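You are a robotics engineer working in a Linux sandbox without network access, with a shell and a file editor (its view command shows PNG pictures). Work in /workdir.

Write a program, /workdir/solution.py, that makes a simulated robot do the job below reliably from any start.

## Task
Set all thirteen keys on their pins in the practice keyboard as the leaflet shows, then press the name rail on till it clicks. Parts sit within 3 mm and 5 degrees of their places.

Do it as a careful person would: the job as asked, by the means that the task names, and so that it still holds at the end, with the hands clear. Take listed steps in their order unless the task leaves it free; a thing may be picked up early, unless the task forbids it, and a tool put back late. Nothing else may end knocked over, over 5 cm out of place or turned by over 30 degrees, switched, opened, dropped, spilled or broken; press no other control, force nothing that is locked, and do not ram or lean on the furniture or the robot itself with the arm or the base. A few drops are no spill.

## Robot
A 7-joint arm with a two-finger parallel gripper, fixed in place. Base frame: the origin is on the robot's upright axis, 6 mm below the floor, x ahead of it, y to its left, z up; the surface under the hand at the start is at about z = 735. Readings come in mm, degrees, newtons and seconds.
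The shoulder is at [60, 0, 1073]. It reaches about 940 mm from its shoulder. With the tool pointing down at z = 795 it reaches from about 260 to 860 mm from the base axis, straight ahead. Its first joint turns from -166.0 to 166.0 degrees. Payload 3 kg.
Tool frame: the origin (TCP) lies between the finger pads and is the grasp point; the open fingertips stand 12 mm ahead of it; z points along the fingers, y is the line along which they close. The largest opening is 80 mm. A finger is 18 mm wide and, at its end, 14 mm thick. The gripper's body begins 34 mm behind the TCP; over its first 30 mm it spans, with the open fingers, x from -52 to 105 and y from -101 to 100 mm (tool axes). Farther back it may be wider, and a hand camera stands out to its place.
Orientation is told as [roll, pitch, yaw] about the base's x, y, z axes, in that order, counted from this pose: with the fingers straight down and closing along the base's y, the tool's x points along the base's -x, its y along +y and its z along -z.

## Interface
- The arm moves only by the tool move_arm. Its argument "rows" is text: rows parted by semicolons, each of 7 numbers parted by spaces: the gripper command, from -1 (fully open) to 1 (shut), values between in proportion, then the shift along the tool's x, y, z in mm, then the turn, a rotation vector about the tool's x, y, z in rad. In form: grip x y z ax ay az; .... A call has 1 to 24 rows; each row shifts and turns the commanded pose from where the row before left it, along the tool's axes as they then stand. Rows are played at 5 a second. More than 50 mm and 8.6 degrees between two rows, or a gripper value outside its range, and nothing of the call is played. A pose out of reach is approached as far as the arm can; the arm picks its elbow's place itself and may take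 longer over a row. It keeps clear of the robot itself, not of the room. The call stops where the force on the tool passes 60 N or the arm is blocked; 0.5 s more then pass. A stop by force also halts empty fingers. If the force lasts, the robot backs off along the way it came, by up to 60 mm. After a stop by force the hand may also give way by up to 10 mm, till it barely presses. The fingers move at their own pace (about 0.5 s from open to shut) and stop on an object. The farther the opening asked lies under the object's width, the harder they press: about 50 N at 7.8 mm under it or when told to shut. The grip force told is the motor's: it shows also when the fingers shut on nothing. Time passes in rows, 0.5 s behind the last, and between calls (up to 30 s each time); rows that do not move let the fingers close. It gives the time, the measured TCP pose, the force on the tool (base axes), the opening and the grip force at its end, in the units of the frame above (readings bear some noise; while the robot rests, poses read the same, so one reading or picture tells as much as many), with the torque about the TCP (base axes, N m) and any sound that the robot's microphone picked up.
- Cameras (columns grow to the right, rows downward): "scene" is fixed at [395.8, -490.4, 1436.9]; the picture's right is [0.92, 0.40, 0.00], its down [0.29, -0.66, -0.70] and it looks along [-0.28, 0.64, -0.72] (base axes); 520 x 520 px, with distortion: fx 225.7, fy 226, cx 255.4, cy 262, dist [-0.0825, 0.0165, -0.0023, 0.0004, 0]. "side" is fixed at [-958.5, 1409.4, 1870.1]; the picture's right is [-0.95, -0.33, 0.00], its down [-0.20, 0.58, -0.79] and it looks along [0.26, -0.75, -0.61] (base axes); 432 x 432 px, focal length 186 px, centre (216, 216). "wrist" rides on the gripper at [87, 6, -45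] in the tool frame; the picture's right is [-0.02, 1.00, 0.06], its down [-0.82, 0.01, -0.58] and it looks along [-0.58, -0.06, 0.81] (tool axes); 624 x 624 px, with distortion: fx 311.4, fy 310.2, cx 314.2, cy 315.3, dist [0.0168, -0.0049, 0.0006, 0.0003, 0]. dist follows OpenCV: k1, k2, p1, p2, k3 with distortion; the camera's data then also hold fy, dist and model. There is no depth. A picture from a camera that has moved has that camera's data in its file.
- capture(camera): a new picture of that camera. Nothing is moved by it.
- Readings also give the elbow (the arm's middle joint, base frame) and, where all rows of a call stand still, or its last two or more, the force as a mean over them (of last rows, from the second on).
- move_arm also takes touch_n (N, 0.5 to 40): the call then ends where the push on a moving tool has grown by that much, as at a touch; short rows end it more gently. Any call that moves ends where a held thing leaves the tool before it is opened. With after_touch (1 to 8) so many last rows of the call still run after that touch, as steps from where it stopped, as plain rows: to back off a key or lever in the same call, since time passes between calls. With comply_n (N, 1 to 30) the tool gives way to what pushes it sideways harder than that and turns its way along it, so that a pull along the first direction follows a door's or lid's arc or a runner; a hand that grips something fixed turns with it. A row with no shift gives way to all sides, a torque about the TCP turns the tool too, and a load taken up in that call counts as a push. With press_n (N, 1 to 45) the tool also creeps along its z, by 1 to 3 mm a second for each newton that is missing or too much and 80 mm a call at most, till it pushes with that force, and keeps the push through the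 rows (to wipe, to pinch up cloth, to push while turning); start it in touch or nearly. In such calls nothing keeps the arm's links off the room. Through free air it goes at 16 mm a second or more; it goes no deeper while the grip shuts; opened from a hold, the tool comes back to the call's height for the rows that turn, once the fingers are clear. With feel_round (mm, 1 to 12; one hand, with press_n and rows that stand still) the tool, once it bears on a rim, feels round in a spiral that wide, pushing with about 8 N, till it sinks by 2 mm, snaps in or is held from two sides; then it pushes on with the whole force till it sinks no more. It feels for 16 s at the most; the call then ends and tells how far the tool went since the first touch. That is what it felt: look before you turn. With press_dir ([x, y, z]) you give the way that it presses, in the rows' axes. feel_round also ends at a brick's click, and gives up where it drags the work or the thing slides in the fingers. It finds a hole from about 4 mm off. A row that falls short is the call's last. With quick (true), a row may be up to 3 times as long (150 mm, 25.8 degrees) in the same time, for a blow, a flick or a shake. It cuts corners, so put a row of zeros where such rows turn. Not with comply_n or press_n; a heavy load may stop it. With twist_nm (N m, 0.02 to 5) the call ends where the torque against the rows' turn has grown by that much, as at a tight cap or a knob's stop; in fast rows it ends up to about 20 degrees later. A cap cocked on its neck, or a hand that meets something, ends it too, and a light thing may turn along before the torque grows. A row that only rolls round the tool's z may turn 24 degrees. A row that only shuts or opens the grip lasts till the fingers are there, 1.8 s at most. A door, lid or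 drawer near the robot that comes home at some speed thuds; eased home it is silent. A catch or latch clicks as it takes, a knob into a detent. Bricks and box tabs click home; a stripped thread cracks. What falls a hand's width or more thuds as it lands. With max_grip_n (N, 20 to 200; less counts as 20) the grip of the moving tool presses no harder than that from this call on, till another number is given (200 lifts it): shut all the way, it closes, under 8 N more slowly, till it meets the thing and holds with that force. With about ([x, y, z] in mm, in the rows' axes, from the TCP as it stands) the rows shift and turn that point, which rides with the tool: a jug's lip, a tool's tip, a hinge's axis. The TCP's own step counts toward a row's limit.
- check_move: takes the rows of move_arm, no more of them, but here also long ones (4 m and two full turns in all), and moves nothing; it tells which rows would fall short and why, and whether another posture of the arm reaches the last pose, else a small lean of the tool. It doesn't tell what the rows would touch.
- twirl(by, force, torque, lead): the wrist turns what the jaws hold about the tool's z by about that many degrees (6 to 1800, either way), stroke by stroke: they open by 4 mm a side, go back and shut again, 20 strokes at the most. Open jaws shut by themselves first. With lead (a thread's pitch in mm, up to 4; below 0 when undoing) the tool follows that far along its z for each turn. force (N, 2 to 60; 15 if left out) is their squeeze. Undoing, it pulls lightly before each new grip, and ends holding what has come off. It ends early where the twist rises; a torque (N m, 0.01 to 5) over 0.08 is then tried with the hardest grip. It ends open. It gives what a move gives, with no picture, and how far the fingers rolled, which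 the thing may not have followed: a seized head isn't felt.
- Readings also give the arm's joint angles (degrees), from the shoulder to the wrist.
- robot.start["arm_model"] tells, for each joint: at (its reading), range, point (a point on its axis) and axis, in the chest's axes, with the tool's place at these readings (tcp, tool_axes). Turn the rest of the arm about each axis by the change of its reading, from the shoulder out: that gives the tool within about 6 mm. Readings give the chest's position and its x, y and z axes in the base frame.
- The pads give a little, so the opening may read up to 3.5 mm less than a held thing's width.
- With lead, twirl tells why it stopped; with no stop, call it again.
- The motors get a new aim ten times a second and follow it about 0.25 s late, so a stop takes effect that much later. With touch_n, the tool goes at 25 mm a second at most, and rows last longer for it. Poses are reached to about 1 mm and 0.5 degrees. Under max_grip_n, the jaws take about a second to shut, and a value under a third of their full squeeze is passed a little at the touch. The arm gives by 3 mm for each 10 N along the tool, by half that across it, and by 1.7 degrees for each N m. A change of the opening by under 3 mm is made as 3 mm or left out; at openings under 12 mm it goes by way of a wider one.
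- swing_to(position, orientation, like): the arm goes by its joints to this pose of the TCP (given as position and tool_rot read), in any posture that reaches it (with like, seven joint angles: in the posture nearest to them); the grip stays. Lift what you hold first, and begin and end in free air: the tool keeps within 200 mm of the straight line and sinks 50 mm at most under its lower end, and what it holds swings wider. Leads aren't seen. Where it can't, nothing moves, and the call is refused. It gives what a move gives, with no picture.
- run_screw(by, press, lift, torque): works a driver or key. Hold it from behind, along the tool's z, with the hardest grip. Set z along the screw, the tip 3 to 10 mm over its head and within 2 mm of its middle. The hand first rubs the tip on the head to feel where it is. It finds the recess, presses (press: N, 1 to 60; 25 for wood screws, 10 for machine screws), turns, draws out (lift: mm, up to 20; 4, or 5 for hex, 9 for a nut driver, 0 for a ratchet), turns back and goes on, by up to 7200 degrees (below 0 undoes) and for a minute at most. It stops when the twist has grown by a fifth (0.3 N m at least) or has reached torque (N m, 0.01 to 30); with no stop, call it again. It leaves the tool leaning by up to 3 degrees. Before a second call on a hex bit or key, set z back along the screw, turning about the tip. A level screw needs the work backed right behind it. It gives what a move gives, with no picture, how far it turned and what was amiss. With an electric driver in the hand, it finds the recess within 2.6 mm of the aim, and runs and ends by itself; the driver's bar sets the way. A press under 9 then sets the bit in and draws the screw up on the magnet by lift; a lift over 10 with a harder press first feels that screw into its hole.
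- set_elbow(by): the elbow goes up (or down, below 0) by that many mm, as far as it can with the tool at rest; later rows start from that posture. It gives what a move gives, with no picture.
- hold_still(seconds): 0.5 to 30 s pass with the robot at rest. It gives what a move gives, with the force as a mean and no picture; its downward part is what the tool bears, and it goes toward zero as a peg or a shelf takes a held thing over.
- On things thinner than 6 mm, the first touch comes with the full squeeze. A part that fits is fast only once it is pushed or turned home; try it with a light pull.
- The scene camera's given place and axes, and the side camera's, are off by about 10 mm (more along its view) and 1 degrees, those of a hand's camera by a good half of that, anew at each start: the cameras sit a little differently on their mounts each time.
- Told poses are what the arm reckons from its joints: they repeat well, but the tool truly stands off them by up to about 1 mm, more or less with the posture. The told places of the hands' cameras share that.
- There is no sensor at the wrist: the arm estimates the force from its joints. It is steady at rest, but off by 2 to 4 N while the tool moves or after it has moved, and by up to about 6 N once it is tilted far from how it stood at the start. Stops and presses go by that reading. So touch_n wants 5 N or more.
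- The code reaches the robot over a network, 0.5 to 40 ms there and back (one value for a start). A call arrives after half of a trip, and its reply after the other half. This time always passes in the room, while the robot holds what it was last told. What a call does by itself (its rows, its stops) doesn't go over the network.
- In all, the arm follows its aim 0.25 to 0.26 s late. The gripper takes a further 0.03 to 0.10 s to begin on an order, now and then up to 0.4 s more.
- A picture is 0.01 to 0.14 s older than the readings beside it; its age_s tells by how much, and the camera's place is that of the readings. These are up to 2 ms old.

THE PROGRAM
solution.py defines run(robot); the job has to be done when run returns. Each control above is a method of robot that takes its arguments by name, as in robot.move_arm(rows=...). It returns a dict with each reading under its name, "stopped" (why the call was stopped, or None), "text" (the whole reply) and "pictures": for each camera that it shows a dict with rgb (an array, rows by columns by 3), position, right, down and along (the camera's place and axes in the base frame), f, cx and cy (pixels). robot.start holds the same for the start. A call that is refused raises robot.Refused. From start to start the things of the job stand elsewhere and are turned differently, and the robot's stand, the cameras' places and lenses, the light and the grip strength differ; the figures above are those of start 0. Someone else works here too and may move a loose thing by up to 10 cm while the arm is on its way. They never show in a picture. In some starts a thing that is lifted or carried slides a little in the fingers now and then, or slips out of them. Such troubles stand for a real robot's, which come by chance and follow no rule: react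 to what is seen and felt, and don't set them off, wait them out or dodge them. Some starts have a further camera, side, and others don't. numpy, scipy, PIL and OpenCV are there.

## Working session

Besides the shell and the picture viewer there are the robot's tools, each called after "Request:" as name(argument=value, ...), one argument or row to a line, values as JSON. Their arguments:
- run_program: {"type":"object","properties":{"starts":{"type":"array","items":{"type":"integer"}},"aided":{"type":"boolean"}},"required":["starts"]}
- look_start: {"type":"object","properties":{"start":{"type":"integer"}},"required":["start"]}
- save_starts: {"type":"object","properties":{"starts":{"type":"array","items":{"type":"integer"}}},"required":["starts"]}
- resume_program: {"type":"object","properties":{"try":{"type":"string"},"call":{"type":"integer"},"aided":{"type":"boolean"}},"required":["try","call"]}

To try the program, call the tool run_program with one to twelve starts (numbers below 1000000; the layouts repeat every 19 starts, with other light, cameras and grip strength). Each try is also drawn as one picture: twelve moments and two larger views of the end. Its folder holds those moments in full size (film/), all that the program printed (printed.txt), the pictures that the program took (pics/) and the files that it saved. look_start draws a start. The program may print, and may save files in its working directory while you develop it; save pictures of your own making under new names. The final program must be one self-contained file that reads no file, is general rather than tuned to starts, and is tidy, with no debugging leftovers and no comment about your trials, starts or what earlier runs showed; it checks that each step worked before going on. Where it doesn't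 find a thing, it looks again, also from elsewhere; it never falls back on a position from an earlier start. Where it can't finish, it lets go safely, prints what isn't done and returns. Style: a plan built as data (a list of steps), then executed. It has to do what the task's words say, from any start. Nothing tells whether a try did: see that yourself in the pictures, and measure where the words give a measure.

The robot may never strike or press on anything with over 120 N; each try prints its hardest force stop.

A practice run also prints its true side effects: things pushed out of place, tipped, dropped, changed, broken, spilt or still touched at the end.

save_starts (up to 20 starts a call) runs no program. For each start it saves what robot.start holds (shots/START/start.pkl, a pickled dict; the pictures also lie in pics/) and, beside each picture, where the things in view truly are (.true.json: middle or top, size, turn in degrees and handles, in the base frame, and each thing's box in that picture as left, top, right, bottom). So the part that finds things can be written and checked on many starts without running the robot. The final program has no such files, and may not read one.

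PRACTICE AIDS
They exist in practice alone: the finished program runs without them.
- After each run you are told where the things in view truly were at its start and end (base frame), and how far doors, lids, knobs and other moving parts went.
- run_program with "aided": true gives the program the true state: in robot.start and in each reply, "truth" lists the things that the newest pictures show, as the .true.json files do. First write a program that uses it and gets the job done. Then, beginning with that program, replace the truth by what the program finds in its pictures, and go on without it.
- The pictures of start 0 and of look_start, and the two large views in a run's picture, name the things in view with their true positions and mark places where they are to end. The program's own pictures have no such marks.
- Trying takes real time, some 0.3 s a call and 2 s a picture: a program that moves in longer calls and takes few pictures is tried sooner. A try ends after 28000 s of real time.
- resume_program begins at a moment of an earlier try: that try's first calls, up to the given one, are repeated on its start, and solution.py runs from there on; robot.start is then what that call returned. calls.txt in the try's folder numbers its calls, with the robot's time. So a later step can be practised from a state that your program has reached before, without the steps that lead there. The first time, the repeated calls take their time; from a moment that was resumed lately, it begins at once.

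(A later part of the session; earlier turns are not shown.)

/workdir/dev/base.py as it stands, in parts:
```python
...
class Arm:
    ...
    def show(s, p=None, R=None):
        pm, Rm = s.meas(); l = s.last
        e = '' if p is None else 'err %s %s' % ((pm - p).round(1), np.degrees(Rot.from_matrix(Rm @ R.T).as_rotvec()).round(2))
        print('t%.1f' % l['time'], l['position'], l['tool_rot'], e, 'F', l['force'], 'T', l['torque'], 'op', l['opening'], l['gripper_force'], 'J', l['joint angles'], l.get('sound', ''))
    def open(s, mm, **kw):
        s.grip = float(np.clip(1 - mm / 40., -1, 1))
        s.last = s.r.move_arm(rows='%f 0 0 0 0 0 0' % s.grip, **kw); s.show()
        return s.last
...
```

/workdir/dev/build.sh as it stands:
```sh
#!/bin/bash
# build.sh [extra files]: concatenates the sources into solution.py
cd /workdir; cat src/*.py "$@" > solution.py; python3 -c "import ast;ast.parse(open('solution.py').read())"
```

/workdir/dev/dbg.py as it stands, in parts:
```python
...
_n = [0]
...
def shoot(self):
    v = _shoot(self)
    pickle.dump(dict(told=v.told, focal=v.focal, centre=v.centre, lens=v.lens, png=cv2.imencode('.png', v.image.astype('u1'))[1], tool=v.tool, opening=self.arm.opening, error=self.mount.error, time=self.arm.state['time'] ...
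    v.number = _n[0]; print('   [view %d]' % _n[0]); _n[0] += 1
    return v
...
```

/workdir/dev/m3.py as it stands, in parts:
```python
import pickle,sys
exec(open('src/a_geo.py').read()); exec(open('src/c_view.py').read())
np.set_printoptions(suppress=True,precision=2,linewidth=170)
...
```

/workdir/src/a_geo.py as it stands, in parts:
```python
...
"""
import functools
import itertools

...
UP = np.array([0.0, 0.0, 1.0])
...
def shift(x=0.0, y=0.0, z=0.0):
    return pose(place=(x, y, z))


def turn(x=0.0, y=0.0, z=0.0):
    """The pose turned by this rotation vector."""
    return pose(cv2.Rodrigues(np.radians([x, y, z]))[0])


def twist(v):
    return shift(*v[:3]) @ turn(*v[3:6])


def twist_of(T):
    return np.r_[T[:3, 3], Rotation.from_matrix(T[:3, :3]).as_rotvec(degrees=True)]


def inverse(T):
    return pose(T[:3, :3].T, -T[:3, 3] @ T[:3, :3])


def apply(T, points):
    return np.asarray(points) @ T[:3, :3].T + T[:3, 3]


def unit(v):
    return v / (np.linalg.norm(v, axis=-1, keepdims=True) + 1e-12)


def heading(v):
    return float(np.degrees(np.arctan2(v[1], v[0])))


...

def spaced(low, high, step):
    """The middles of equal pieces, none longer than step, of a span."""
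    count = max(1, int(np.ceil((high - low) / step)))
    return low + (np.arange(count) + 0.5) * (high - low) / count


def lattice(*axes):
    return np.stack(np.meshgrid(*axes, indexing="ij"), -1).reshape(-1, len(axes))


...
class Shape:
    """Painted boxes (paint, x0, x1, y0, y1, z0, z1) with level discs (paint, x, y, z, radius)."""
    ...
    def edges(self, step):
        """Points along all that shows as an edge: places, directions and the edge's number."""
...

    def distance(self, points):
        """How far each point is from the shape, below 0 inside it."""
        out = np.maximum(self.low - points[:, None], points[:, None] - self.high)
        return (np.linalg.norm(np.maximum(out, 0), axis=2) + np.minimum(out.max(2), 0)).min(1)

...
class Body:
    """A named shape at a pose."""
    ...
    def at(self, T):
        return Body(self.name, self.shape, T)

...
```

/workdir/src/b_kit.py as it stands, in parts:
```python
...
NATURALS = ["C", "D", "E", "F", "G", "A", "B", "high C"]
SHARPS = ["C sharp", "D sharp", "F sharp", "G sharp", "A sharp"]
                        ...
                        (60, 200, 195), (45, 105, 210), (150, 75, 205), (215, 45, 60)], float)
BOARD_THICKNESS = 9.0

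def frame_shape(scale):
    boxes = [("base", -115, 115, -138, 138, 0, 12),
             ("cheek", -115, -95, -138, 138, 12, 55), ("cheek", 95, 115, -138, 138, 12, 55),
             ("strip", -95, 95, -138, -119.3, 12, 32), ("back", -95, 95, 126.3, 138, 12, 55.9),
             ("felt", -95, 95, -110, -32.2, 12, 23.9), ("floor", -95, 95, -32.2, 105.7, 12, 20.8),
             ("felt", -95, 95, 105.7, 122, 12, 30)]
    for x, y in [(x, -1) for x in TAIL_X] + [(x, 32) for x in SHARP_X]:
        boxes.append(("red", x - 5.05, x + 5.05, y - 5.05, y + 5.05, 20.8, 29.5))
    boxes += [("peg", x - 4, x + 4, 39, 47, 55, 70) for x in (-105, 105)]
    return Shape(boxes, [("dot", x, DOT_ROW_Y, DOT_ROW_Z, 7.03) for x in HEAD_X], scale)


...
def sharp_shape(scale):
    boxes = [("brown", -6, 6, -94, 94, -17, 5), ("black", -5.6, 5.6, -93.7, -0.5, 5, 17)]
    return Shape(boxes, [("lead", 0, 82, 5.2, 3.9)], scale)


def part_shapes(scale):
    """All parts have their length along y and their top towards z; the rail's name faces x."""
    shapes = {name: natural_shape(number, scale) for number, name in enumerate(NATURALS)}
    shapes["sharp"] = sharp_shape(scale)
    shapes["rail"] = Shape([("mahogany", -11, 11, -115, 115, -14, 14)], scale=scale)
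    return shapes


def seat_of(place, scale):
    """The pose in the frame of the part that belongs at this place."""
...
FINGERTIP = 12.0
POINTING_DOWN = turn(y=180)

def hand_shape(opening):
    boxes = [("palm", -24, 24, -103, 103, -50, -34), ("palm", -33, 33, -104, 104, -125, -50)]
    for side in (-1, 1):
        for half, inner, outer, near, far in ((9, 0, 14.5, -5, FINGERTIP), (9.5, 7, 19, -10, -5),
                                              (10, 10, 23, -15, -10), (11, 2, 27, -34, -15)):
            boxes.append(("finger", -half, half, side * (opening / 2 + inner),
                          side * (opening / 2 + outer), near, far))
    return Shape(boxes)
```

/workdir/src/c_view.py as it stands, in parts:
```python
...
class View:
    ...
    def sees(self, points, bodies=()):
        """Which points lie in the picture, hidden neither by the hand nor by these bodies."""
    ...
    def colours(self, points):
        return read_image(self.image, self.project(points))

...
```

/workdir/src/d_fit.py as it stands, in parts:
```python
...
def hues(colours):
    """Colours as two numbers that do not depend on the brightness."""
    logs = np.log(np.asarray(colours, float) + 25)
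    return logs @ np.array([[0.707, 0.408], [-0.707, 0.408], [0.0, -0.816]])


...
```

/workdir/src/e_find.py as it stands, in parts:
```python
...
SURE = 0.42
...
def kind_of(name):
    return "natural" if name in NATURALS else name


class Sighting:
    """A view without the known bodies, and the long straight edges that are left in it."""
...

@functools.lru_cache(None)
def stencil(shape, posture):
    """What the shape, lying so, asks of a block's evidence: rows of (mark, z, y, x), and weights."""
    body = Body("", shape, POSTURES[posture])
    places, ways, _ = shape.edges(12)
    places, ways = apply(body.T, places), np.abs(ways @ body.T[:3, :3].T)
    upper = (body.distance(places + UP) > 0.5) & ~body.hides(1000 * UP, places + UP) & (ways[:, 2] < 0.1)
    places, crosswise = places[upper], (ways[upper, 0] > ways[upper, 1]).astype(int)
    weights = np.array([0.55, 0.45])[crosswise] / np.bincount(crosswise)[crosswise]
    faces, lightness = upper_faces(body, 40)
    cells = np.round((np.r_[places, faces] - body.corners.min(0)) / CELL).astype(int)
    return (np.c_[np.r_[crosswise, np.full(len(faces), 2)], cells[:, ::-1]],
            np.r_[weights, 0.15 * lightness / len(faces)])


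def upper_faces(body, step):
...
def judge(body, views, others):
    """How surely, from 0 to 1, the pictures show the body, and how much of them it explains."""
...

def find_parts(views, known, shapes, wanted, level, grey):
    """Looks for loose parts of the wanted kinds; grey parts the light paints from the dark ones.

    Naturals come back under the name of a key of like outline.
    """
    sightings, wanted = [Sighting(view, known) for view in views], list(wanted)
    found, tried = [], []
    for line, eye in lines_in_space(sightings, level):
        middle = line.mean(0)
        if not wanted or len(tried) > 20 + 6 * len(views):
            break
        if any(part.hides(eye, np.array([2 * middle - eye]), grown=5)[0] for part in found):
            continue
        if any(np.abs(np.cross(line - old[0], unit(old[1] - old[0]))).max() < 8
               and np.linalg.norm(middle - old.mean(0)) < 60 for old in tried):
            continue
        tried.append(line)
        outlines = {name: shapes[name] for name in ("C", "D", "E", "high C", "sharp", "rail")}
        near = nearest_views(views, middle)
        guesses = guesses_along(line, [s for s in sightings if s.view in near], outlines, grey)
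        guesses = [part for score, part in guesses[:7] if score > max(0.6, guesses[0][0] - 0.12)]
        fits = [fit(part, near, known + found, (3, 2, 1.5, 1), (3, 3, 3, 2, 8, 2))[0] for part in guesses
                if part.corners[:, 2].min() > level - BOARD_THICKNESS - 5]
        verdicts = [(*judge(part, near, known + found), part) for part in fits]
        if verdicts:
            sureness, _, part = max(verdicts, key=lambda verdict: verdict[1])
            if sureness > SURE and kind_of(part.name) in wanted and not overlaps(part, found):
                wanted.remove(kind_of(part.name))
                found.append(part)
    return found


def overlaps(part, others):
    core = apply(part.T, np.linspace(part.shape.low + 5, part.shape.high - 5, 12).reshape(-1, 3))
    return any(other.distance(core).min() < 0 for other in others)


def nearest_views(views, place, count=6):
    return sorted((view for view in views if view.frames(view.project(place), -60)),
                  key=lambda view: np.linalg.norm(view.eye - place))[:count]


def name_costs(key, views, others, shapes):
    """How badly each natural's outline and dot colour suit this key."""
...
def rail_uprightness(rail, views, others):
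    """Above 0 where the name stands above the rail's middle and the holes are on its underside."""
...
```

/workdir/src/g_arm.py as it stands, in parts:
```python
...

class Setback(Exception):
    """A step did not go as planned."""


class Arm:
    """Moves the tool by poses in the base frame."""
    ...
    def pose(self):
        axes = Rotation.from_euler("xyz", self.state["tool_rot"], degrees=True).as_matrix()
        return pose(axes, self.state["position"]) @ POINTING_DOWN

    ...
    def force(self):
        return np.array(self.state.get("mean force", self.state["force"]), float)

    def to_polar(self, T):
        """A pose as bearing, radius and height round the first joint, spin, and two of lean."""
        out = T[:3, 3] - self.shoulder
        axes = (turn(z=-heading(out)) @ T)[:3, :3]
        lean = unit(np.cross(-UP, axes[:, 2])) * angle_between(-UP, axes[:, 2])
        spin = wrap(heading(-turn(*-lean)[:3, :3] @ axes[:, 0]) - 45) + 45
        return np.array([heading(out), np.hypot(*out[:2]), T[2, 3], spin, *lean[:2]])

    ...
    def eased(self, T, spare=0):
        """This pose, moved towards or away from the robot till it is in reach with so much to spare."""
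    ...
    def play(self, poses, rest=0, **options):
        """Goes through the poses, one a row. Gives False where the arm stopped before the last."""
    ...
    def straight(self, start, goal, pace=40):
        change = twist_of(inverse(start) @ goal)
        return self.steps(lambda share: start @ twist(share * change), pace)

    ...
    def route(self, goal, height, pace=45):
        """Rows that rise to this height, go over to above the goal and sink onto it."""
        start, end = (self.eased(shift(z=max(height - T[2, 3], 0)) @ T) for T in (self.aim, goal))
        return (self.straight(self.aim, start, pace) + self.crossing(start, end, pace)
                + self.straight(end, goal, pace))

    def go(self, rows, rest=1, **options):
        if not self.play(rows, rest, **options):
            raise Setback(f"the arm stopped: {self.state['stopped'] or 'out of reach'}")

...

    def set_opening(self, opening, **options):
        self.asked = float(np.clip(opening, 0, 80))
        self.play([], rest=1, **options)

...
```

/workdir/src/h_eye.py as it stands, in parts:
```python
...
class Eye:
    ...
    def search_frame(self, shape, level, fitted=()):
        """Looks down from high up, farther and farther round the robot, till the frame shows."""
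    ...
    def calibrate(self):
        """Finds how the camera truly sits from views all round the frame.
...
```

```bash
cd /workdir && python3 - <<'EOF'
s=open('src/a_geo.py').read()
s=s.replace("import functools\n","import collections\nimport functools\n")
s=s.replace('''def spaced(''','''def raised(T, height):
    return shift(z=height) @ T


def spaced(''')
s=s.replace('''    def distance(self, points):
        return self.shape.distance(''','''    def core(self, count=12):
        """Points strung through the inside of each box."""
        return apply(self.T, np.linspace(self.shape.low + 5, self.shape.high - 5, count).reshape(-1, 3))

    def distance(self, points):
        return self.shape.distance(''')
open('src/a_geo.py','w').write(s)

s=open('src/b_kit.py').read()
s=s.replace('("base",','("case",').replace('("cheek",','("case",').replace('("strip",','("case",').replace('("back", -95, 95, 126.3, 138, 12, 55.9)','("case", -95, 95, 127.3, 138, 12, 55)')
s=s.replace('("black", -5.6, 5.6, -93.7, -0.5, 5, 17)','("black", -5.6, 5.6, -93.3, -0.5, 5, 17)')
s=s.replace("BOARD_THICKNESS = 9.0","CHEEK_X, CHEEK_TOP = 105.0, 55.0\nBOARD_THICKNESS = 9.0")
a=s.index('def hand_shape')
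s=s[:a]+'''@functools.lru_cache(None)
def hand_shape(opening, camera=None):
    """The palm and the fingers; given the camera's place, also the camera and the wrist."""
    boxes = [("palm", -25, 25, -104, 104, -50, -32), ("palm", -34, 34, -105, 105, -125, -50)]
    for side in (-1, 1):
        for half, inner, outer, near, far in ((9, 0, 14.5, -5, FINGERTIP), (9.5, 7, 19, -10, -5),
                                              (10, 10, 23, -15, -10), (11, 2, 27, -34, -15)):
            boxes.append(("finger", -half, half, side * (opening / 2 + inner),
                          side * (opening / 2 + outer), near, far))
    if camera:
        x, y, z = camera
        boxes += [("camera", 34, x + 24, y - 33, y + 33, -125, max(z + 10, -32)),
                  ("plug", -55, -34, -27, 27, -125, -56), ("wrist", -55, 55, -55, 55, -290, -125)]
    return Shape(boxes)
'''
open('src/b_kit.py','w').write(s)

s=open('src/e_find.py').read()
s=s.replace('''    core = apply(part.T, np.linspace(part.shape.low + 5, part.shape.high - 5, 12).reshape(-1, 3))
    return any(other.distance(core).min() < 0 for other in others)''','''    return any(other.distance(part.core()).min() < 0 for other in others)''')
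s=s.replace('''def find_parts(views, known, shapes, wanted, level, grey):
    """Looks for loose parts of the wanted kinds; grey parts the light paints from the dark ones.

    Naturals come back under the name of a key of like outline.
    """
    sightings, wanted = [Sighting(view, known) for view in views], list(wanted)
''','''def find_parts(sightings, known, shapes, wanted, level, grey):
    """Looks for loose parts of the wanted kinds; grey lies between the light paints and the dark.

    Naturals come back under the name of a key of like outline.
    """
    views, wanted = [sighting.view for sighting in sightings], list(wanted)
''')
s=s.replace('''        if any(np.abs(np.cross(line''','''        if any(body.distance(line).max() < 3 for body in known):
            continue
        if any(np.abs(np.cross(line''')
s=s.replace("not overlaps(part, found)","not overlaps(part, known + found)")
open('src/e_find.py','w').write(s)

s=open('src/g_arm.py').read()
a=s.index('    def go(');b=s.index('    def set_opening')
s=s[:a]+'''    def go(self, rows, rest=1):
        """Plays rows through free air, and learns from where the tool comes to rest."""
        if not self.play(rows, rest):
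            raise Setback(f"the arm stopped: {self.state['stopped'] or 'out of reach'}")
        miss = twist_of(inverse(self.aim) @ self.pose)
        self.aim = self.aim @ twist(miss - 0.7 * np.clip(miss, -PLAY, PLAY))

    def slide(self, goal, pace=40, rest=1):
        self.go(self.straight(self.aim, goal, pace), rest)

    def feel(self, *goals, pace=4, touch=6):
        """Creeps through these poses. Gives False where it touched something before the last."""
        rows = [row for a, b in zip([self.aim, *goals], goals) for row in self.straight(a, b, pace)]
        return self.play(rows, rest=1, touch_n=touch)

'''+s[b:]
s=s.replace('''class Setback(''','''PLAY = np.array([0.8, 0.8, 0.5, 0.3, 0.3, 0.3])  # how far the tool wanders in the slack of the joints


class Setback(''')
s=s.replace("shift(z=max(height - T[2, 3], 0)) @ T","raised(T, max(height - T[2, 3], 0))")
open('src/g_arm.py','w').write(s)
EOF
cat > src/i_scene.py <<'EOF'


# ---------------------------------------------------------------- what lies where

SURVEY = [(-130, -230), (-330, -200), (-480, -60), (-340, 20), (-200, -20),
          (200, -20), (340, 20), (480, -60), (330, -200), (130, -230)]
WIDER_SURVEY = [(100, -60), (260, -90), (420, -130), (600, 0), (540, -240), (280, -330), (0, -330),
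                (-280, -330), (-540, -240), (-600, 0), (-420, -130), (-260, -90), (-100, -60), (0, 30)]
ON_THE_BOARD = (4, 4, 0.5, 0.1, 0.1, 1.5)


def levelled(T):
    return pose(place=T[:3, 3]) @ turn(z=heading(T[:, 0]))


def best_fit(guesses, view, others, reaches, doubt):
    """Fits each guess to the view. Gives the one that explains most of it, and how sure that is."""
    fits = [fit(guess, [view], others, reaches, doubt, 3)[0] for guess in guesses]
    sureness, _, body = max(((*judge(body, [view], others), body) for body in fits), key=lambda f: f[1])
    return body, sureness


class Bench:
    """What the robot knows of the frame, the loose parts and the fitted ones."""

    def __init__(self, eye):
        self.eye = eye
        T, self.scale, views = eye.calibrate()
        self.frame = Body("frame", frame_shape(self.scale), levelled(T))
        self.layout, self.level, self.shapes = self.frame.T, T[2, 3], part_shapes(self.scale)
        self.loose, self.fitted, self.name_costs = [], {}, {}
        floor = apply(T, self.scale * lattice([-40, 0, 40], [60, 70], [21]))
        self.grey = 1.05 * np.median(np.concatenate(
            [view.colours(floor).mean(1)[view.sees(floor, [self.frame])] for view in views]))

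    @property
    def keyboard(self):
        return [self.frame] + [part.at(self.frame.T @ part.T) for part in self.fitted.values()]

    def others(self, part=None):
        return self.keyboard + [other for other in self.loose if other is not part]

    @property
    def ceiling(self):
        return max(body.corners[:, 2].max() for body in self.others())

    def seat(self, place):
        return self.frame.T @ seat_of(place, self.scale)

    def missing(self):
        """The kinds of the parts whose whereabouts are not known."""
        known = collections.Counter(kind_of(body.name) for body in self.others())
        return list((collections.Counter(natural=8, sharp=5, rail=1) - known).elements())

    def look(self, x, y, target, height=300):
        """A picture of the target from above this point of the layout."""
        place = apply(self.layout, [x, y, max(height, self.ceiling - self.level + 150)])
        return self.eye.look(place, target, self.ceiling + 90)

    def track_frame(self, view, held=()):
        """Fits the frame anew. Gives False where the view does not show it about where it was."""
        others = self.keyboard[1:] + list(held)
        frame, share = fit(self.frame, [view], others, (3, 2, 1.5, 1, 0.7, 0.7), ON_THE_BOARD)
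        if share > 0.45:
            self.frame = frame.at(levelled(frame.T @ shift(z=35)) @ shift(z=-35))
        return share > 0.45

    def find_frame_again(self):
        self.frame = self.frame.at(self.eye.search_frame(self.frame.shape, self.level, self.fitted.values()))
        x, y, _ = apply(inverse(self.layout), self.frame.place)
        if not self.track_frame(self.look(x, y - 170, self.frame.place, 240)):
            raise Setback("the key frame is not to be made out")

    def track(self, part, views):
        """Fits a loose part anew, or forgets it and gives False where the views do not show it."""
        level = np.abs(part.T[2, :3])
        doubt = np.r_[4 - 3.3 * level, 0.4 + 2 * level] if len(views) == 1 else FREE
        body = fit(part, views, self.others(part), doubt=doubt)[0]
        if judge(body, views, self.others(part))[0] < SURE:
            self.loose.remove(part)
            return False
        part.T = body.T
        return True

    def take_stock(self, views):
        """Checks the known parts against the views, and looks in them for the missing ones."""
        for part in list(self.loose):
            showing = [view for view in nearest_views(views, part.place)
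                       if view.sees(part.core(), self.others(part)).mean() > 0.8]
            if len(showing) > 1:
                self.track(part, showing)
        for blanked in (self.others, list):
            if self.missing():
                sightings = [Sighting(view, blanked()) for view in views]
                found = find_parts(sightings, self.others(), self.shapes, self.missing(), self.level, self.grey)
                self.loose += found
                self.identify(found, views)

    def identify(self, parts, views):
        """Tells which side of the rail is its top, and which natural is which."""
        for part in parts:
            if part.name == "rail" and rail_uprightness(part, views, self.others(part)) < 0:
                part.T = part.T @ turn(y=180)
            if part.name in NATURALS:
                self.name_costs[part] = name_costs(part, views, self.others(part), self.shapes)
        keys = [part for part in self.loose if part.name in NATURALS]
        free = [number for number, name in enumerate(NATURALS) if name not in self.fitted]
        if keys:
            for i, j in zip(*linear_sum_assignment([self.name_costs[key][free] for key in keys])):
                keys[i].name, keys[i].shape = NATURALS[free[j]], self.shapes[NATURALS[free[j]]]

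    def survey(self, points=SURVEY):
        self.take_stock([self.look(x, y, apply(self.layout, [x, 0.4 * y, 0])) for x, y in points])

    def search_round(self, place):
        x, y, _ = apply(inverse(self.layout), place)
        target = apply(self.layout, [x, y, 10])
        self.take_stock([self.look(x + aside, min(y + back, 40), target, 270)
                         for aside, back in ((-130, 40), (-100, -130), (0, -40), (100, -130), (130, 40))])

    def bare_board(self):
        """Gives a function that tells how far points are from anything but the bare board."""
        xs, ys = np.arange(-560, 560, 4.0), np.arange(-320, 240, 4.0)
        grid = lattice(xs, ys, [0])
        points, back = apply(self.layout, grid), inverse(self.layout)
        views = [self.look(x, -130, apply(self.layout, [x, -30, 0]), 330) for x in (-280, 280)]
        seen = np.array([view.sees(points, self.others()) for view in views])
        tints = np.array([cv2.blur(hues(view.colours(points)).reshape(len(xs), -1, 2), (3, 3)) for view in views])
        tints = tints.reshape(len(views), -1, 2)
        board = np.median(tints[seen & (np.abs(grid) < [350, 110, 1]).all(1)], axis=0)
        bare = (seen & (np.linalg.norm(tints - board, axis=2) < 0.11)).any(0).reshape(len(xs), -1)
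        room = 4 * cv2.distanceTransform(np.pad(bare[1:-1, 1:-1], 1).astype(np.uint8), cv2.DIST_L2, 3)

        def room_at(places):
            i, j, _ = np.round((apply(back, places) - grid[0]) / 4).astype(int).T
            return room[np.clip(i, 0, len(xs) - 1), np.clip(j, 0, len(ys) - 1)]

        return room_at
EOF
cat > src/j_plan.py <<'EOF'


# ---------------------------------------------------------------- planning grips

# Seated keys leave no room for the fingers, so a key is held by its top and falls the last bit.
KEY_DEPTH, RAIL_DEPTH = 5.5, 13.0
MARGIN = 1.5

Grip = collections.namedtuple("Grip", "T width depth cost")  # T is the tool's pose on the part
Move = collections.namedtuple("Move", "part grip tool opening goal")


def upper_roll(part):
    """The roll, from the part's top, to the long face that lies uppermost."""
    return max((0, 90, 180, -90), key=lambda roll: (part.T @ turn(y=roll))[2, 2])


def stands(part):
    return abs(part.T[2, 1]) > 0.8


def grip_on(shape, roll, y, depth, pitch, side, cost):
    """A grip over one long face, with the camera towards the head (side 1) or the tail (-1).

    Gives None where the pads would meet a step of the part.
    """
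    boxes = (shape.corners @ turn(y=roll)[:3, :3]).reshape(-1, 8, 3)
    low, high, sections = boxes.min(1), boxes.max(1), []
    for end in (y - 11 - abs(pitch) / 10, y + 11 + abs(pitch) / 10):
        here = (low[:, 1] < end) & (end <= high[:, 1])
        if not here.any():
            return None
        top = high[here, 2].max()
        here &= high[:, 2] > top - depth
        sections.append((low[here, 0].min(), high[here, 0].max(), top))
    if not np.allclose(*sections):
        return None
    left, right, top = sections[0]
    height = top - depth + FINGERTIP * np.cos(np.radians(pitch)) + 9 * abs(np.sin(np.radians(pitch)))
    T = turn(y=roll) @ shift((left + right) / 2, y, height) @ turn(x=pitch) @ turn(z=90 * side)
    return Grip(T @ POINTING_DOWN, right - left, depth, cost)


def grips_along(part, depths, best):
    """Grips all along the part; the first depth and the place best are the preferred ones."""
    return [grip_on(part.shape, upper_roll(part), y, depth, pitch, side,
                    abs(y - best) / 20 + 0.15 * abs(pitch) + (1 - side) + 2 * depths.index(depth))
            for y, depth, pitch, side in itertools.product(
                range(-100, 101, 10), depths, (0, 15, -15, 30, -30), (1, -1))]


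def grips_at_ends(part, roll, ends):
    """Slanted grips, with which a part can both lie and stand on its other end."""
    return [grip_on(part.shape, roll, end * (part.shape.most[1] - 22), depth, -end * pitch, end,
                    (part.name != "rail") * 2 * (1 - end) + abs(pitch - 45) / 10 + (20 - depth) / 4)
            for end, depth, pitch in itertools.product(ends, (18, 15, 12, 9), (45, 35))]


def backed_off(tool, distance):
    """The tool, drawn back as nearly upwards as its fingers allow."""
    return pose(place=distance * unit(UP - tool[2, 1] * tool[:3, 1])) @ tool


class Planner:
    """Chooses where to take hold of a part and where to put it."""

    def __init__(self, arm, bench):
        self.arm, self.bench = arm, bench
        self.camera = tuple(np.round(bench.eye.told[:3, 3]))

    def hand(self, tool, opening=80):
        return Body("hand", hand_shape(round(opening, 1), self.camera), tool)

    def clearance(self, tool, opening, obstacles):
        """How near the hand comes to the obstacles."""
        hand = self.hand(tool, opening)
        corners, nearest = hand.corners, 100.0
        for body in obstacles:
            points = apply(body.T, np.r_[body.shape.corners, body.shape.edges(4)[0]])
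            points = points[(np.linalg.norm(points - tool[:3, 3], axis=1) < 190)
                            & (points[:, 2] > corners[:, 2].min() - 5)]
            if len(points):
                nearest = min(nearest, hand.distance(points).min(), body.distance(corners).min())
        return nearest

    def overhang(self, tool):
        """A cost for reaching out over the back of the board, where the leaflet stands."""
        corners = apply(inverse(self.bench.layout), self.hand(tool).corners)
        return max((corners[:, 1] - 0.15 * corners[:, 2]).max() - 160, 0) / 8

    def travel_height(self, goal, held=None):
        """A height for the tool at which it clears everything on its way; held is in the tool's frame."""
        corners = np.concatenate([body.corners for body in (self.hand(np.eye(4)), held) if body])
        return self.bench.ceiling + 30 - min((corners @ T[2, :3]).min() for T in (self.arm.aim, goal))

    def takes(self, part, grips, obstacles):
        """The grips that the hand can get at, best first, as moves without a goal."""
        face = part.T @ turn(y=upper_roll(part))
        lean = 0 if stands(part) else np.degrees(np.arctan2(face[2, 0], face[2, 2]))
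        ways = ([(1, 4.5), (1, 2.5)] if abs(lean) < 5
                else [(0, 4.5), (0, 2.5), (0.5, 4.5), (0.5, 8), (1, 4.5), (1, 8), (1, 12)])
        floor = part.corners[:, 2].min() + MARGIN
        grips = sorted(filter(None, grips), key=lambda grip: grip.cost + self.overhang(part.T @ grip.T))
        for grip in grips:
            if self.clearance(part.T @ grip.T, grip.width + 4, [part]) < MARGIN:
                continue
            for righted, gap in ways:
                tool, opening = part.T @ turn(y=righted * lean) @ grip.T, grip.width + 2 * gap
                if (self.hand(tool, opening).corners[:, 2].min() > floor
                        and self.arm.reaches(tool, backed_off(tool, 50))
                        and all(self.clearance(backed_off(tool, distance), opening, [part, *obstacles]) > MARGIN
                                for distance in (0, 12, 30))):
                    yield Move(part, grip, tool, opening, None)
                    break

    def move(self, part, grips, goals, suits=lambda placed: True, obstacles=None):
        """The first of the grips and goals that go together, or None."""
        obstacles = self.bench.others(part) if obstacles is None else obstacles
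        suited = functools.lru_cache(None)(lambda number: bool(suits(part.at(goals[number]))))
        for take in itertools.islice(self.takes(part, grips, obstacles), 30):
            for number, goal in enumerate(goals):
                tool = goal @ take.grip.T
                if (self.clearance(tool, take.grip.width + 8, obstacles) > MARGIN and self.overhang(tool) < 5
                        and self.hand(tool).corners[:, 2].min() > self.bench.level + MARGIN
                        and self.arm.reaches(tool, raised(tool, 90)) and suited(number)):
                    return take._replace(goal=goal)
        return None

    def seating(self, part, place, obstacles=None):
        """A move that takes the part straight to just above its seat, or None."""
        if stands(part) or upper_roll(part) != 0:
            return None
        seat = self.bench.seat(place)
        if place == "rail":
            grips, goals = grips_along(part, [RAIL_DEPTH, 8], 0), [seat, seat @ turn(z=180)]
        else:
            grips = grips_along(part, [KEY_DEPTH], -40)
            goals = [raised(seat, KEY_DEPTH + MARGIN + 0.2 + extra) for extra in (0, 1, 2, 3)]
        grips = [grip for grip in grips if grip and grip.T[1, 3] < 65]
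        return self.move(part, grips, goals, obstacles=obstacles)

    def spots(self, part, room_at, lying, headings):
        """Poses for the part on bare board, turned from this way of lying; the handiest first."""
        rest, options = -part.at(lying).corners[:, 2].min(), []
        for x, y, angle in itertools.product(range(-420, 421, 20), range(-220, 41, 20), headings):
            T = self.bench.layout @ shift(x, y, rest) @ turn(z=angle) @ lying
            room = room_at(part.at(T).core(5)).min()
            if room > 14:
                radius = np.hypot(*(T[:2, 3] - self.arm.shoulder[:2]))
                options.append((abs(radius - 530) / 40 - min(room, 70) / 12 + abs(angle) / 90
                                + np.linalg.norm(T[:3, 3] - part.place) / 300, x, y, angle, T))
        chosen = []
        for _, x, y, angle, T in sorted(options, key=lambda option: option[0]):
            if len(chosen) < 60 and all(angle != a or np.hypot(x - u, y - v) > 50 for u, v, a, _ in chosen):
                chosen.append((x, y, angle, T))
        return [T for *_, T in chosen]

    def laying(self, part, place, room_at, obstacles=None):
        """A move that lays the part flat on bare board, if may be where it can be seated from."""
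        obstacles = self.bench.others(part) if obstacles is None else obstacles
        if stands(part):
            roll, grips = 0, grips_at_ends(part, 0, [np.sign(part.T[2, 1])])
        else:
            roll, grips = upper_roll(part), grips_along(part, [14, 9, KEY_DEPTH], 0)
        goals = self.spots(part, room_at, turn(y=roll), range(-150, 181, 30))
        return self.move(part, grips, goals, obstacles=obstacles,
                         suits=lambda laid: roll != 0 or place is None or self.seating(laid, place, obstacles))

    def standing(self, part, place, room_at):
        """A move that stands the part on end, from where it can be laid down top up."""
        for end in (1, -1):
            goals = self.spots(part, room_at, turn(x=90 * end), range(-150, 181, 30))
            move = self.move(part, grips_at_ends(part, upper_roll(part), [end]), goals,
                             lambda stood: self.laying(stood, place, room_at, self.bench.others(part)))
            if move and self.overhang(move.tool) < 5:
                return move
        return None

    def clearing(self, part, room_at):
        """A move that takes away a neighbour which keeps the hand from the part."""
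        for other in sorted(self.bench.loose, key=lambda other: other.distance(part.core()).min()):
            if other is not part and other.distance(part.core()).min() < 60:
                move = self.laying(other, None, room_at)
                if move:
                    return move
        return None

    def preparing(self, part, place):
        """A move that brings a part which cannot be seated as it lies nearer to that."""
        room_at = self.bench.bare_board()
        on_its_side = not stands(part) and upper_roll(part) != 0
        move = (on_its_side and self.standing(part, place, room_at)
                or self.laying(part, place, room_at) or self.clearing(part, room_at))
        if not move:
            raise Setback(f"no way to take hold of {part.name}")
        return move
EOF
cat > src/k_job.py <<'EOF'


# ---------------------------------------------------------------- the job

HOVER = 30.0  # above its seat, a part clears the keyboard at this height
PIN_HEIGHT = 17.5  # and the pins at this one
NUDGES = [(0, 0), (0, 0), (0.6, 0), (-0.6, 0), (0, 0.9), (0, -0.9)]
ATTEMPTS = 14


class Job:
    """The steps of the plan, and the handling that they share."""

    def __init__(self, robot):
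        self.arm = Arm(robot)
        self.eye = Eye(self.arm)
        self.bench = self.planner = None
        self.move = self.held = None  # the move under way, and its part in the tool's frame
        self.trouble_at = None

    # ---- handling

    def travel(self, tool):
        self.arm.go(self.arm.route(tool, self.planner.travel_height(tool, self.held), 35 if self.held else 45), 2)
        return self.eye.shoot()

    def holds(self):
        return -4.5 < self.arm.opening - self.move.grip.width < 2

    def pick(self, move):
        """Looks whether the part still lies as planned for, and if so lifts it."""
        arm, part, name = self.arm, move.part, move.part.name
        on_part, self.trouble_at = inverse(part.T) @ move.tool, part.place
        arm.asked = 80
        view = self.travel(arm.eased(raised(move.tool, 95)))
        if not self.bench.track(part, [view]):
            raise Setback(f"{name} is no longer where it was")
        if name in NATURALS and part.T[2, 2] > 0.8:
            self.bench.identify([part], [view])
        if part.name != name or np.linalg.norm((part.T @ on_part - move.tool)[:3, 3]) > 3:
            return False
        arm.set_opening(move.opening)
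        arm.slide(backed_off(part.T @ on_part, 45 if stands(part) else move.grip.depth + 16))
        if not self.bench.track(part, [self.eye.shoot()]):
            raise Setback(f"{name} is no longer where it was")
        if not arm.feel(part.T @ on_part, pace=5, touch=7):
            raise Setback(f"the hand met something beside {name}")
        arm.set_opening(0)
        self.move = move
        if not self.holds():
            raise Setback(f"the fingers did not close on {name}")
        self.bench.loose.remove(part)
        self.held = part.at(inverse(move.grip.T))
        arm.slide(backed_off(arm.aim, 30), pace=10, rest=0)
        return True

    def measure_held(self, view):
        """Finds how the part sits in the fingers now, and gives it in the base frame."""
        if not self.holds():
            raise Setback(f"{self.held.name} has slipped out")
        reaches, doubt = (3, 2, 1.5, 1, 0.7, 0.5, 0.4), (1, 4, 3, 3, 0.7, 0.5)
        if abs(self.held.T[1, 0]) < 0.5:
            doubt = (3, 4, 1, 0.5, 0.7, 3)
        for slides in ([(0, 0, 0)], itertools.product((-12, -6, 0, 6, 12), (0, 3), range(-20, 21, 4))):
            guesses = [self.held.at(view.tool @ shift(x, 0, z + 8) @ turn(y=tilt) @ shift(z=-8) @ self.held.T)
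                       for x, z, tilt in slides]
            part, sureness = best_fit(guesses, view, (), reaches, doubt)
            if sureness > 0.7:
                break
        if sureness < SURE:
            raise Setback(f"{part.name} is not to be made out in the fingers")
        self.held = part.at(inverse(view.tool) @ part.T)
        return part

    def tool_for(self, T):
        """The tool's pose that has the held part at this pose."""
        return T @ inverse(self.held.T)

    def let_go(self):
        """Opens the fingers and rises. The part then counts as loose where it was let go."""
        part, part.T = self.move.part, self.arm.pose @ self.held.T
        self.bench.loose.append(part)
        self.held, self.trouble_at = None, part.place
        self.arm.set_opening(self.move.grip.width + 8)
        self.arm.slide(backed_off(self.arm.aim, 45), pace=15, rest=0)

    def put_down(self, goal):
        self.measure_held(self.travel(self.tool_for(raised(goal, 60))))
        self.arm.slide(self.tool_for(raised(goal, 12)), pace=20)
        self.measure_held(self.eye.shoot())
        self.arm.feel(self.tool_for(raised(goal, 8)), self.tool_for(raised(goal, -1)), pace=2)
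        self.let_go()

    def sight_seat(self, view):
        """Measures the held part and the frame in one picture."""
        if not self.bench.track_frame(view, [self.measure_held(view)]):
            self.bench.find_frame_again()
            return False
        return True

    def insert(self, place):
        """Lowers the held part onto its pins or pegs and lets go."""
        bench, arm = self.bench, self.arm
        release = inverse(bench.seat(place)) @ self.move.goal
        way_round, depth = shift(z=-release[2, 3]) @ release, release[2, 3] - self.move.grip.depth
        aside = 0.25 if place == "high C" else 1.2 if place in NATURALS else 0.0

        def tool_at(height, x=0.0, y=0.0):
            return self.tool_for(bench.seat(place) @ shift(x, y, height) @ way_round)

        while not self.sight_seat(self.travel(tool_at(75))):
            pass
        for x, y in NUDGES:
            arm.slide(tool_at(HOVER, x + aside, y), pace=20, rest=2)
            if not self.sight_seat(self.eye.shoot()):
                raise Setback("the key frame has moved")
            tips = apply(inverse(self.held.T), lattice([-9, 9], [0], [FINGERTIP]))
            planned = apply(self.move.grip.T, lattice([-9, 9], [0], [FINGERTIP]))
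            height = release[2, 3] + (place != "rail") * (planned[:, 2].min() - tips[:, 2].min())
            arm.feel(tool_at(HOVER - 3, x + aside, y), tool_at(PIN_HEIGHT + 2, x + aside, y),
                     tool_at(PIN_HEIGHT, x, y), tool_at(height, x, y), pace=3)
            view = self.eye.shoot()
            part = self.measure_held(view)
            bench.track_frame(view, [part])
            miss = twist_of(inverse(bench.seat(place) @ way_round) @ part.T)
            print('insert', place, miss, height)
            if miss[2] < max(height + 2, 8) and abs(miss[3]) < 1.5:
                return self.let_go()
            arm.slide(raised(arm.aim, HOVER), pace=10)
        raise Setback(f"{place} does not go onto its pins")

    def press(self, spot, facing, force):
        """Presses with the shut fingers on a spot of the frame. Gives whether something clicked."""
        arm, T = self.arm, self.bench.frame.T @ shift(*spot) @ shift(z=FINGERTIP)
        tools = [T @ turn(z=facing + flip) @ POINTING_DOWN for flip in (0, 180)]
        tool = next((tool for tool in tools if arm.reaches(tool)), tools[0])
        arm.asked = 0
        arm.go(arm.route(raised(tool, 12), self.planner.travel_height(tool)))
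        arm.feel(raised(tool, -14), pace=3)
        heard = arm.state["text"]
        arm.play([], rest=12, press_n=force)
        heard += arm.state["text"]
        print(heard)
        arm.aim = raised(arm.pose, -0.35 * max(arm.force[2], 0))
        arm.slide(raised(tool, 30), pace=10)
        return "click" in heard.lower()

    def inspect(self, place, part):
        """Looks at a part in the frame. Gives its pose against its seat, as a twist."""
        bench = self.bench
        self.arm.asked = 80
        for _ in range(2):
            x = seat_of(place, bench.scale)[0, 3]
            tool = bench.frame.T @ shift(0.8 * x + 15, -40, 150) @ turn(z=90) @ POINTING_DOWN
            view = self.travel(self.arm.eased(tool))
            before = inverse(bench.frame.T) @ part.T
            tracked = bench.track_frame(view, [part])
            if not tracked:
                bench.find_frame_again()
            part.T = bench.frame.T @ before
            if tracked:
                break
        seat = bench.seat(place) @ turn(z=180 * (part.T[:3, 0] @ bench.seat(place)[:3, 0] < 0))
        guesses = [part] + [part.at(seat @ shift(z=z) @ turn(x=tilt))
                            for z, tilt in ((0, 0), (4, 0), (4, 2), (4, -2), (10, 4), (10, -4), (15, 0))]
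        found, sureness = best_fit(guesses, view, bench.keyboard, (2, 1.5, 1, 0.7), (1, 2, 3, 2, 2, 0.5))
        print('inspect', place, twist_of(inverse(seat) @ found.T), sureness)
        if sureness < SURE:
            raise Setback(f"{place} is not to be seen on its seat")
        part.T = found.T
        return twist_of(inverse(seat) @ found.T)

    def settle(self, place, part):
        """Checks that a part that was let go sits on its seat, and helps it down if it hangs."""
        limits = np.array([1.8, 2.3, 8 if place == "rail" else 2.3, 2 if place == "rail" else 1.2, 4, 1.2])
        miss = self.inspect(place, part)
        if (np.abs(miss) > limits).any() and (np.abs(miss) < limits + [0, 0, 7, 2, 0, 0]).all():
            top = apply(inverse(self.bench.frame.T) @ part.T, [self.move.grip.T[0, 3], -15, part.shape.most[2]])
            self.press(top, 90, 10)
            miss = self.inspect(place, part)
        if (np.abs(miss) <= limits).all():
            self.bench.loose.remove(part)
            self.bench.fitted[place] = part.at(seat_of(place, self.bench.scale))

    def recover(self):
        """After a setback: puts back what is held, backs off and looks how things lie now."""
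        arm = self.arm
        if self.held and self.holds():
            self.put_down(self.move.part.T)
        else:
            if self.held:
                self.held, self.trouble_at = None, arm.pose[:3, 3]
            arm.set_opening(arm.opening + 6)
            arm.slide(arm.eased(raised(arm.aim, 60)), pace=15)
        if self.trouble_at is not None:
            self.bench.search_round(self.trouble_at)

    def advance(self, place):
        """Does the next move that brings a part nearer to this place."""
        bench, name = self.bench, "sharp" if place in SHARPS else place
        for points in (SURVEY, WIDER_SURVEY):
            if not any(part.name == name for part in bench.loose):
                bench.survey(points)
        parts = [part for part in bench.loose if part.name == name]
        if not parts:
            raise Setback(f"{name} is not to be seen")
        moves = list(filter(None, (self.planner.seating(part, place) for part in parts)))
        if moves:
            move = min(moves, key=lambda move: move.grip.cost)
            if self.pick(move):
                self.insert(place)
                self.settle(place, move.part)
        else:
            move = self.planner.preparing(parts[0], place)
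            if self.pick(move):
                self.put_down(move.goal)

    # ---- steps

    def measure(self):
        self.bench = Bench(self.eye)
        self.planner = Planner(self.arm, self.bench)

    def survey(self):
        for points in (SURVEY, WIDER_SURVEY):
            if self.bench.missing():
                self.bench.survey(points)

    def seat(self, place):
        troubled = False
        for _ in range(ATTEMPTS):
            try:
                if troubled:
                    self.recover()
                self.advance(place)
                troubled = False
            except Setback as setback:
                print(f"{place}: {setback}")
                troubled = True
            if place in self.bench.fitted:
                return
        raise Setback(f"{place} could not be seated")

    def press_rail(self):
        top = apply(seat_of("rail", self.bench.scale), [0, 0, self.bench.shapes["rail"].most[2]])
        for x in (0, -100, 100):
            print(self.press(top + [x * self.bench.scale, 0, 4], 90, 45))
            part = self.bench.fitted.pop('rail')
            self.inspect('rail', part.at(self.bench.frame.T @ part.T))
            self.bench.fitted['rail'] = part


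PLAN = [("measure",), ("survey",),
        *[("seat", key) for key in NATURALS + SHARPS],
        ("seat", "rail"), ("press_rail",)]


def run(robot):
    job = Job(robot)
    for number, (action, *arguments) in enumerate(PLAN):
        try:
            getattr(job, action)(*arguments)
        except Setback as setback:
            print(f"Stopped: {setback}. Not done:", "; ".join(" ".join(step) for step in PLAN[number:]))
            return
EOF
cat > dev/dbg2.py <<'EOF'

def _wrap(cls, name, show):
    f = getattr(cls, name)
    def g(self, *a, **k):
        t = time.time(); r = f(self, *a, **k); x = show(self, r, *a, **k)
        if x is not None: print(name, *x, '(%.1fs)' % (time.time() - t))
        return r
    setattr(cls, name, g)
def _tw(T): return twist_of(T).round(1).tolist()
def _cal(self, r, eye):
    pickle.dump((self.frame.T, self.scale, eye.mount.error, eye.told), open('cal.pkl', 'wb'))
    return 'mount', _tw(eye.mount.error), 'frame', _tw(self.frame.T), round(self.scale, 4), 'grey', round(self.grey)
_wrap(Bench, '__init__', _cal)
_wrap(Bench, 'take_stock', lambda s, r, v: ('missing', s.missing(), [(p.name, [int(x) for x in twist_of(inverse(s.layout) @ p.T)]) for p in s.loose]))
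_wrap(Job, 'measure_held', lambda s, r, v: (twist_of(s.move.grip.T @ s.held.T), 'sure %.2f' % judge(r, [v], ())[0]))
_tf = Bench.track_frame
def track_frame(self, view, held=()):
    T = self.frame.T; sh = fit(self.frame, [view], self.keyboard[1:] + list(held), (3, 2, 1.5, 1, 0.7, 0.7), ON_THE_BOARD)[1]
    r = _tf(self, view, held); print('track_frame', r, twist_of(inverse(T) @ self.frame.T), 'share %.2f' % sh); return r
Bench.track_frame = track_frame
_tr = Bench.track
def track(self, part, views):
    T = part.T; r = _tr(self, part, views); print('track', part.name, r, twist_of(inverse(T) @ part.T), 'sure %.2f' % judge(part, views, self.others(part))[0]); return r
Bench.track = track
_pick = Job.pick
def pick(self, m):
    print('PICK', m.part.name, 'grip', _tw(m.grip.T), 'w %.1f d %.1f cost %.1f op %.1f' % (m.grip.width, m.grip.depth, m.grip.cost, m.opening), 'polar', self.arm.to_polar(m.tool).round(), 'goal', _tw(inverse(self.bench.layout) @ m.goal))
    return _pick(self, m)
Job.pick = pick
_adv = Job.advance
def advance(self, place):
    b = self.bench
    print('ADVANCE', place, 'call', self.arm.robot.count, 'view', _n[0])
    pickle.dump(dict(frame=b.frame.T, layout=b.layout, scale=b.scale, level=b.level, grey=b.grey, loose=[(p.name, p.T, b.name_costs.get(p)) for p in b.loose], fitted={k: (p.name, p.T) for k, p in b.fitted.items()}, error=self.eye.mount.error, told=self.eye.told, place=place, aim=self.arm.aim, asked=self.arm.asked, model=self.arm.model, chest=self.arm.chest), open('s%04d.pkl' % self.arm.robot.count, 'wb'))
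    return _adv(self, place)
Job.advance = advance
_wrap(Planner, 'preparing', lambda *a: ())
class _Robot:
    def __init__(self, r): self.r, self.count, self.start, self.Refused = r, 0, r.start, r.Refused
    def __getattr__(self, k):
        def f(**a):
            self.count += 1
            return getattr(self.r, k)(**a)
        return f
_run = run
def run(robot):
    t = time.time()
    try: _run(_Robot(robot))
    except Exception:
        import traceback; print('CRASH', traceback.format_exc())
    print('END real %.0f' % (time.time() - t)); print('\n' * 3000)
EOF
sed -i 's/        part, part.T = self.move.part, self.arm.pose @ self.held.T/        part = self.move.part\n        part.T = self.arm.pose @ self.held.T/' src/k_job.py
sed -i 's/^ATTEMPTS = 14/ATTEMPTS = 5/' src/k_job.py
dev/build.sh dev/dbg.py dev/dbg2.py
```

```text
(no output)
```

Request:
run_program(
  starts=[1],
)

```text
start 1: the program ran to its end; ended at 561 s after 356 calls; force stops 0; side effects: kb sharp1 is still touched; picture: runs/011_start1/film.png
truly, at the start (base frame, mm): key frame middle [308.0, 473.0, 766.0], turned -51.0 degrees; red dot key middle [464.0, 291.0, 743.0], turned -49.0 degrees; orange dot key middle [96.0, 719.0, 743.0], turned -49.0 degrees; yellow dot key middle [179.0, 594.0, 743.0], turned -34.0 degrees; green dot key middle [396.0, 369.0, 743.0], turned 121.0 degrees; teal dot key middle [554.0, 186.0, 743.0], turned -49.0 degrees; blue dot key middle [496.0, 253.0, 743.0], turned -49.0 degrees; purple dot key middle [36.0, 787.0, 743.0], turned -49.0 degrees; wide red dot key middle [127.0, 682.0, 743.0], turned -49.0 degrees; sharp key middle [157.0, 648.0, 749.0], turned -47.0 degrees; sharp key middle [412.0, 310.0, 749.0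], turned 137.0 degrees; sharp key middle [66.0, 754.0, 749.0], turned -49.0 degrees; sharp key middle [526.0, 220.0, 749.0], turned -49.0 degrees; sharp key middle [53.0, 482.0, 749.0], turned -139.0 degrees; name rail middle [343.0, 175.0, 746.0], turned 120.0 degrees; keyboard project board middle [270.0, 465.0, 728.0], turned -49.0 degrees
truly, at the end (base frame, mm): key frame middle [308.0, 473.0, 766.0], turned -51.0 degrees; red dot key middle [264.0, 535.0, 771.0], turned -51.0 degrees; orange dot key middle [277.0, 518.0, 771.0], turned -51.0 degrees; yellow dot key middle [291.0, 501.0, 771.0], turned -51.0 degrees; green dot key middle [305.0, 484.0, 771.0], turned -51.0 degrees; teal dot key middle [319.0, 467.0, 771.0], turned -51.0 degrees; blue dot key middle [333.0, 450.0, 771.0], turned -51.0 degrees; purple dot key middle [346.0, 433.0, 771.0], turned -51.0 degrees; wide red dot key middle [360.0, 417.0, 771.0], turned -51.0 degrees; sharp key middle [240.0, 573.0, 891.0], turned -49.0 degrees; sharp key middle [475.0, 299.0, 749.0], turned -51.0 degrees; sharp key middle [288.0, 544.0, 777.0], turned -51.0 degrees; sharp key middle [523.0, 218.0, 749.0], turned -49.0 degrees; sharp key middle [53.0, 482.0, 749.0], turned -139.0 degrees; name rail middle [343.0, 175.0, 746.0], turned 120.0 degrees; keyboard project board middle [270.0, 465.0, 728.0], turned -49.0 degrees
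```

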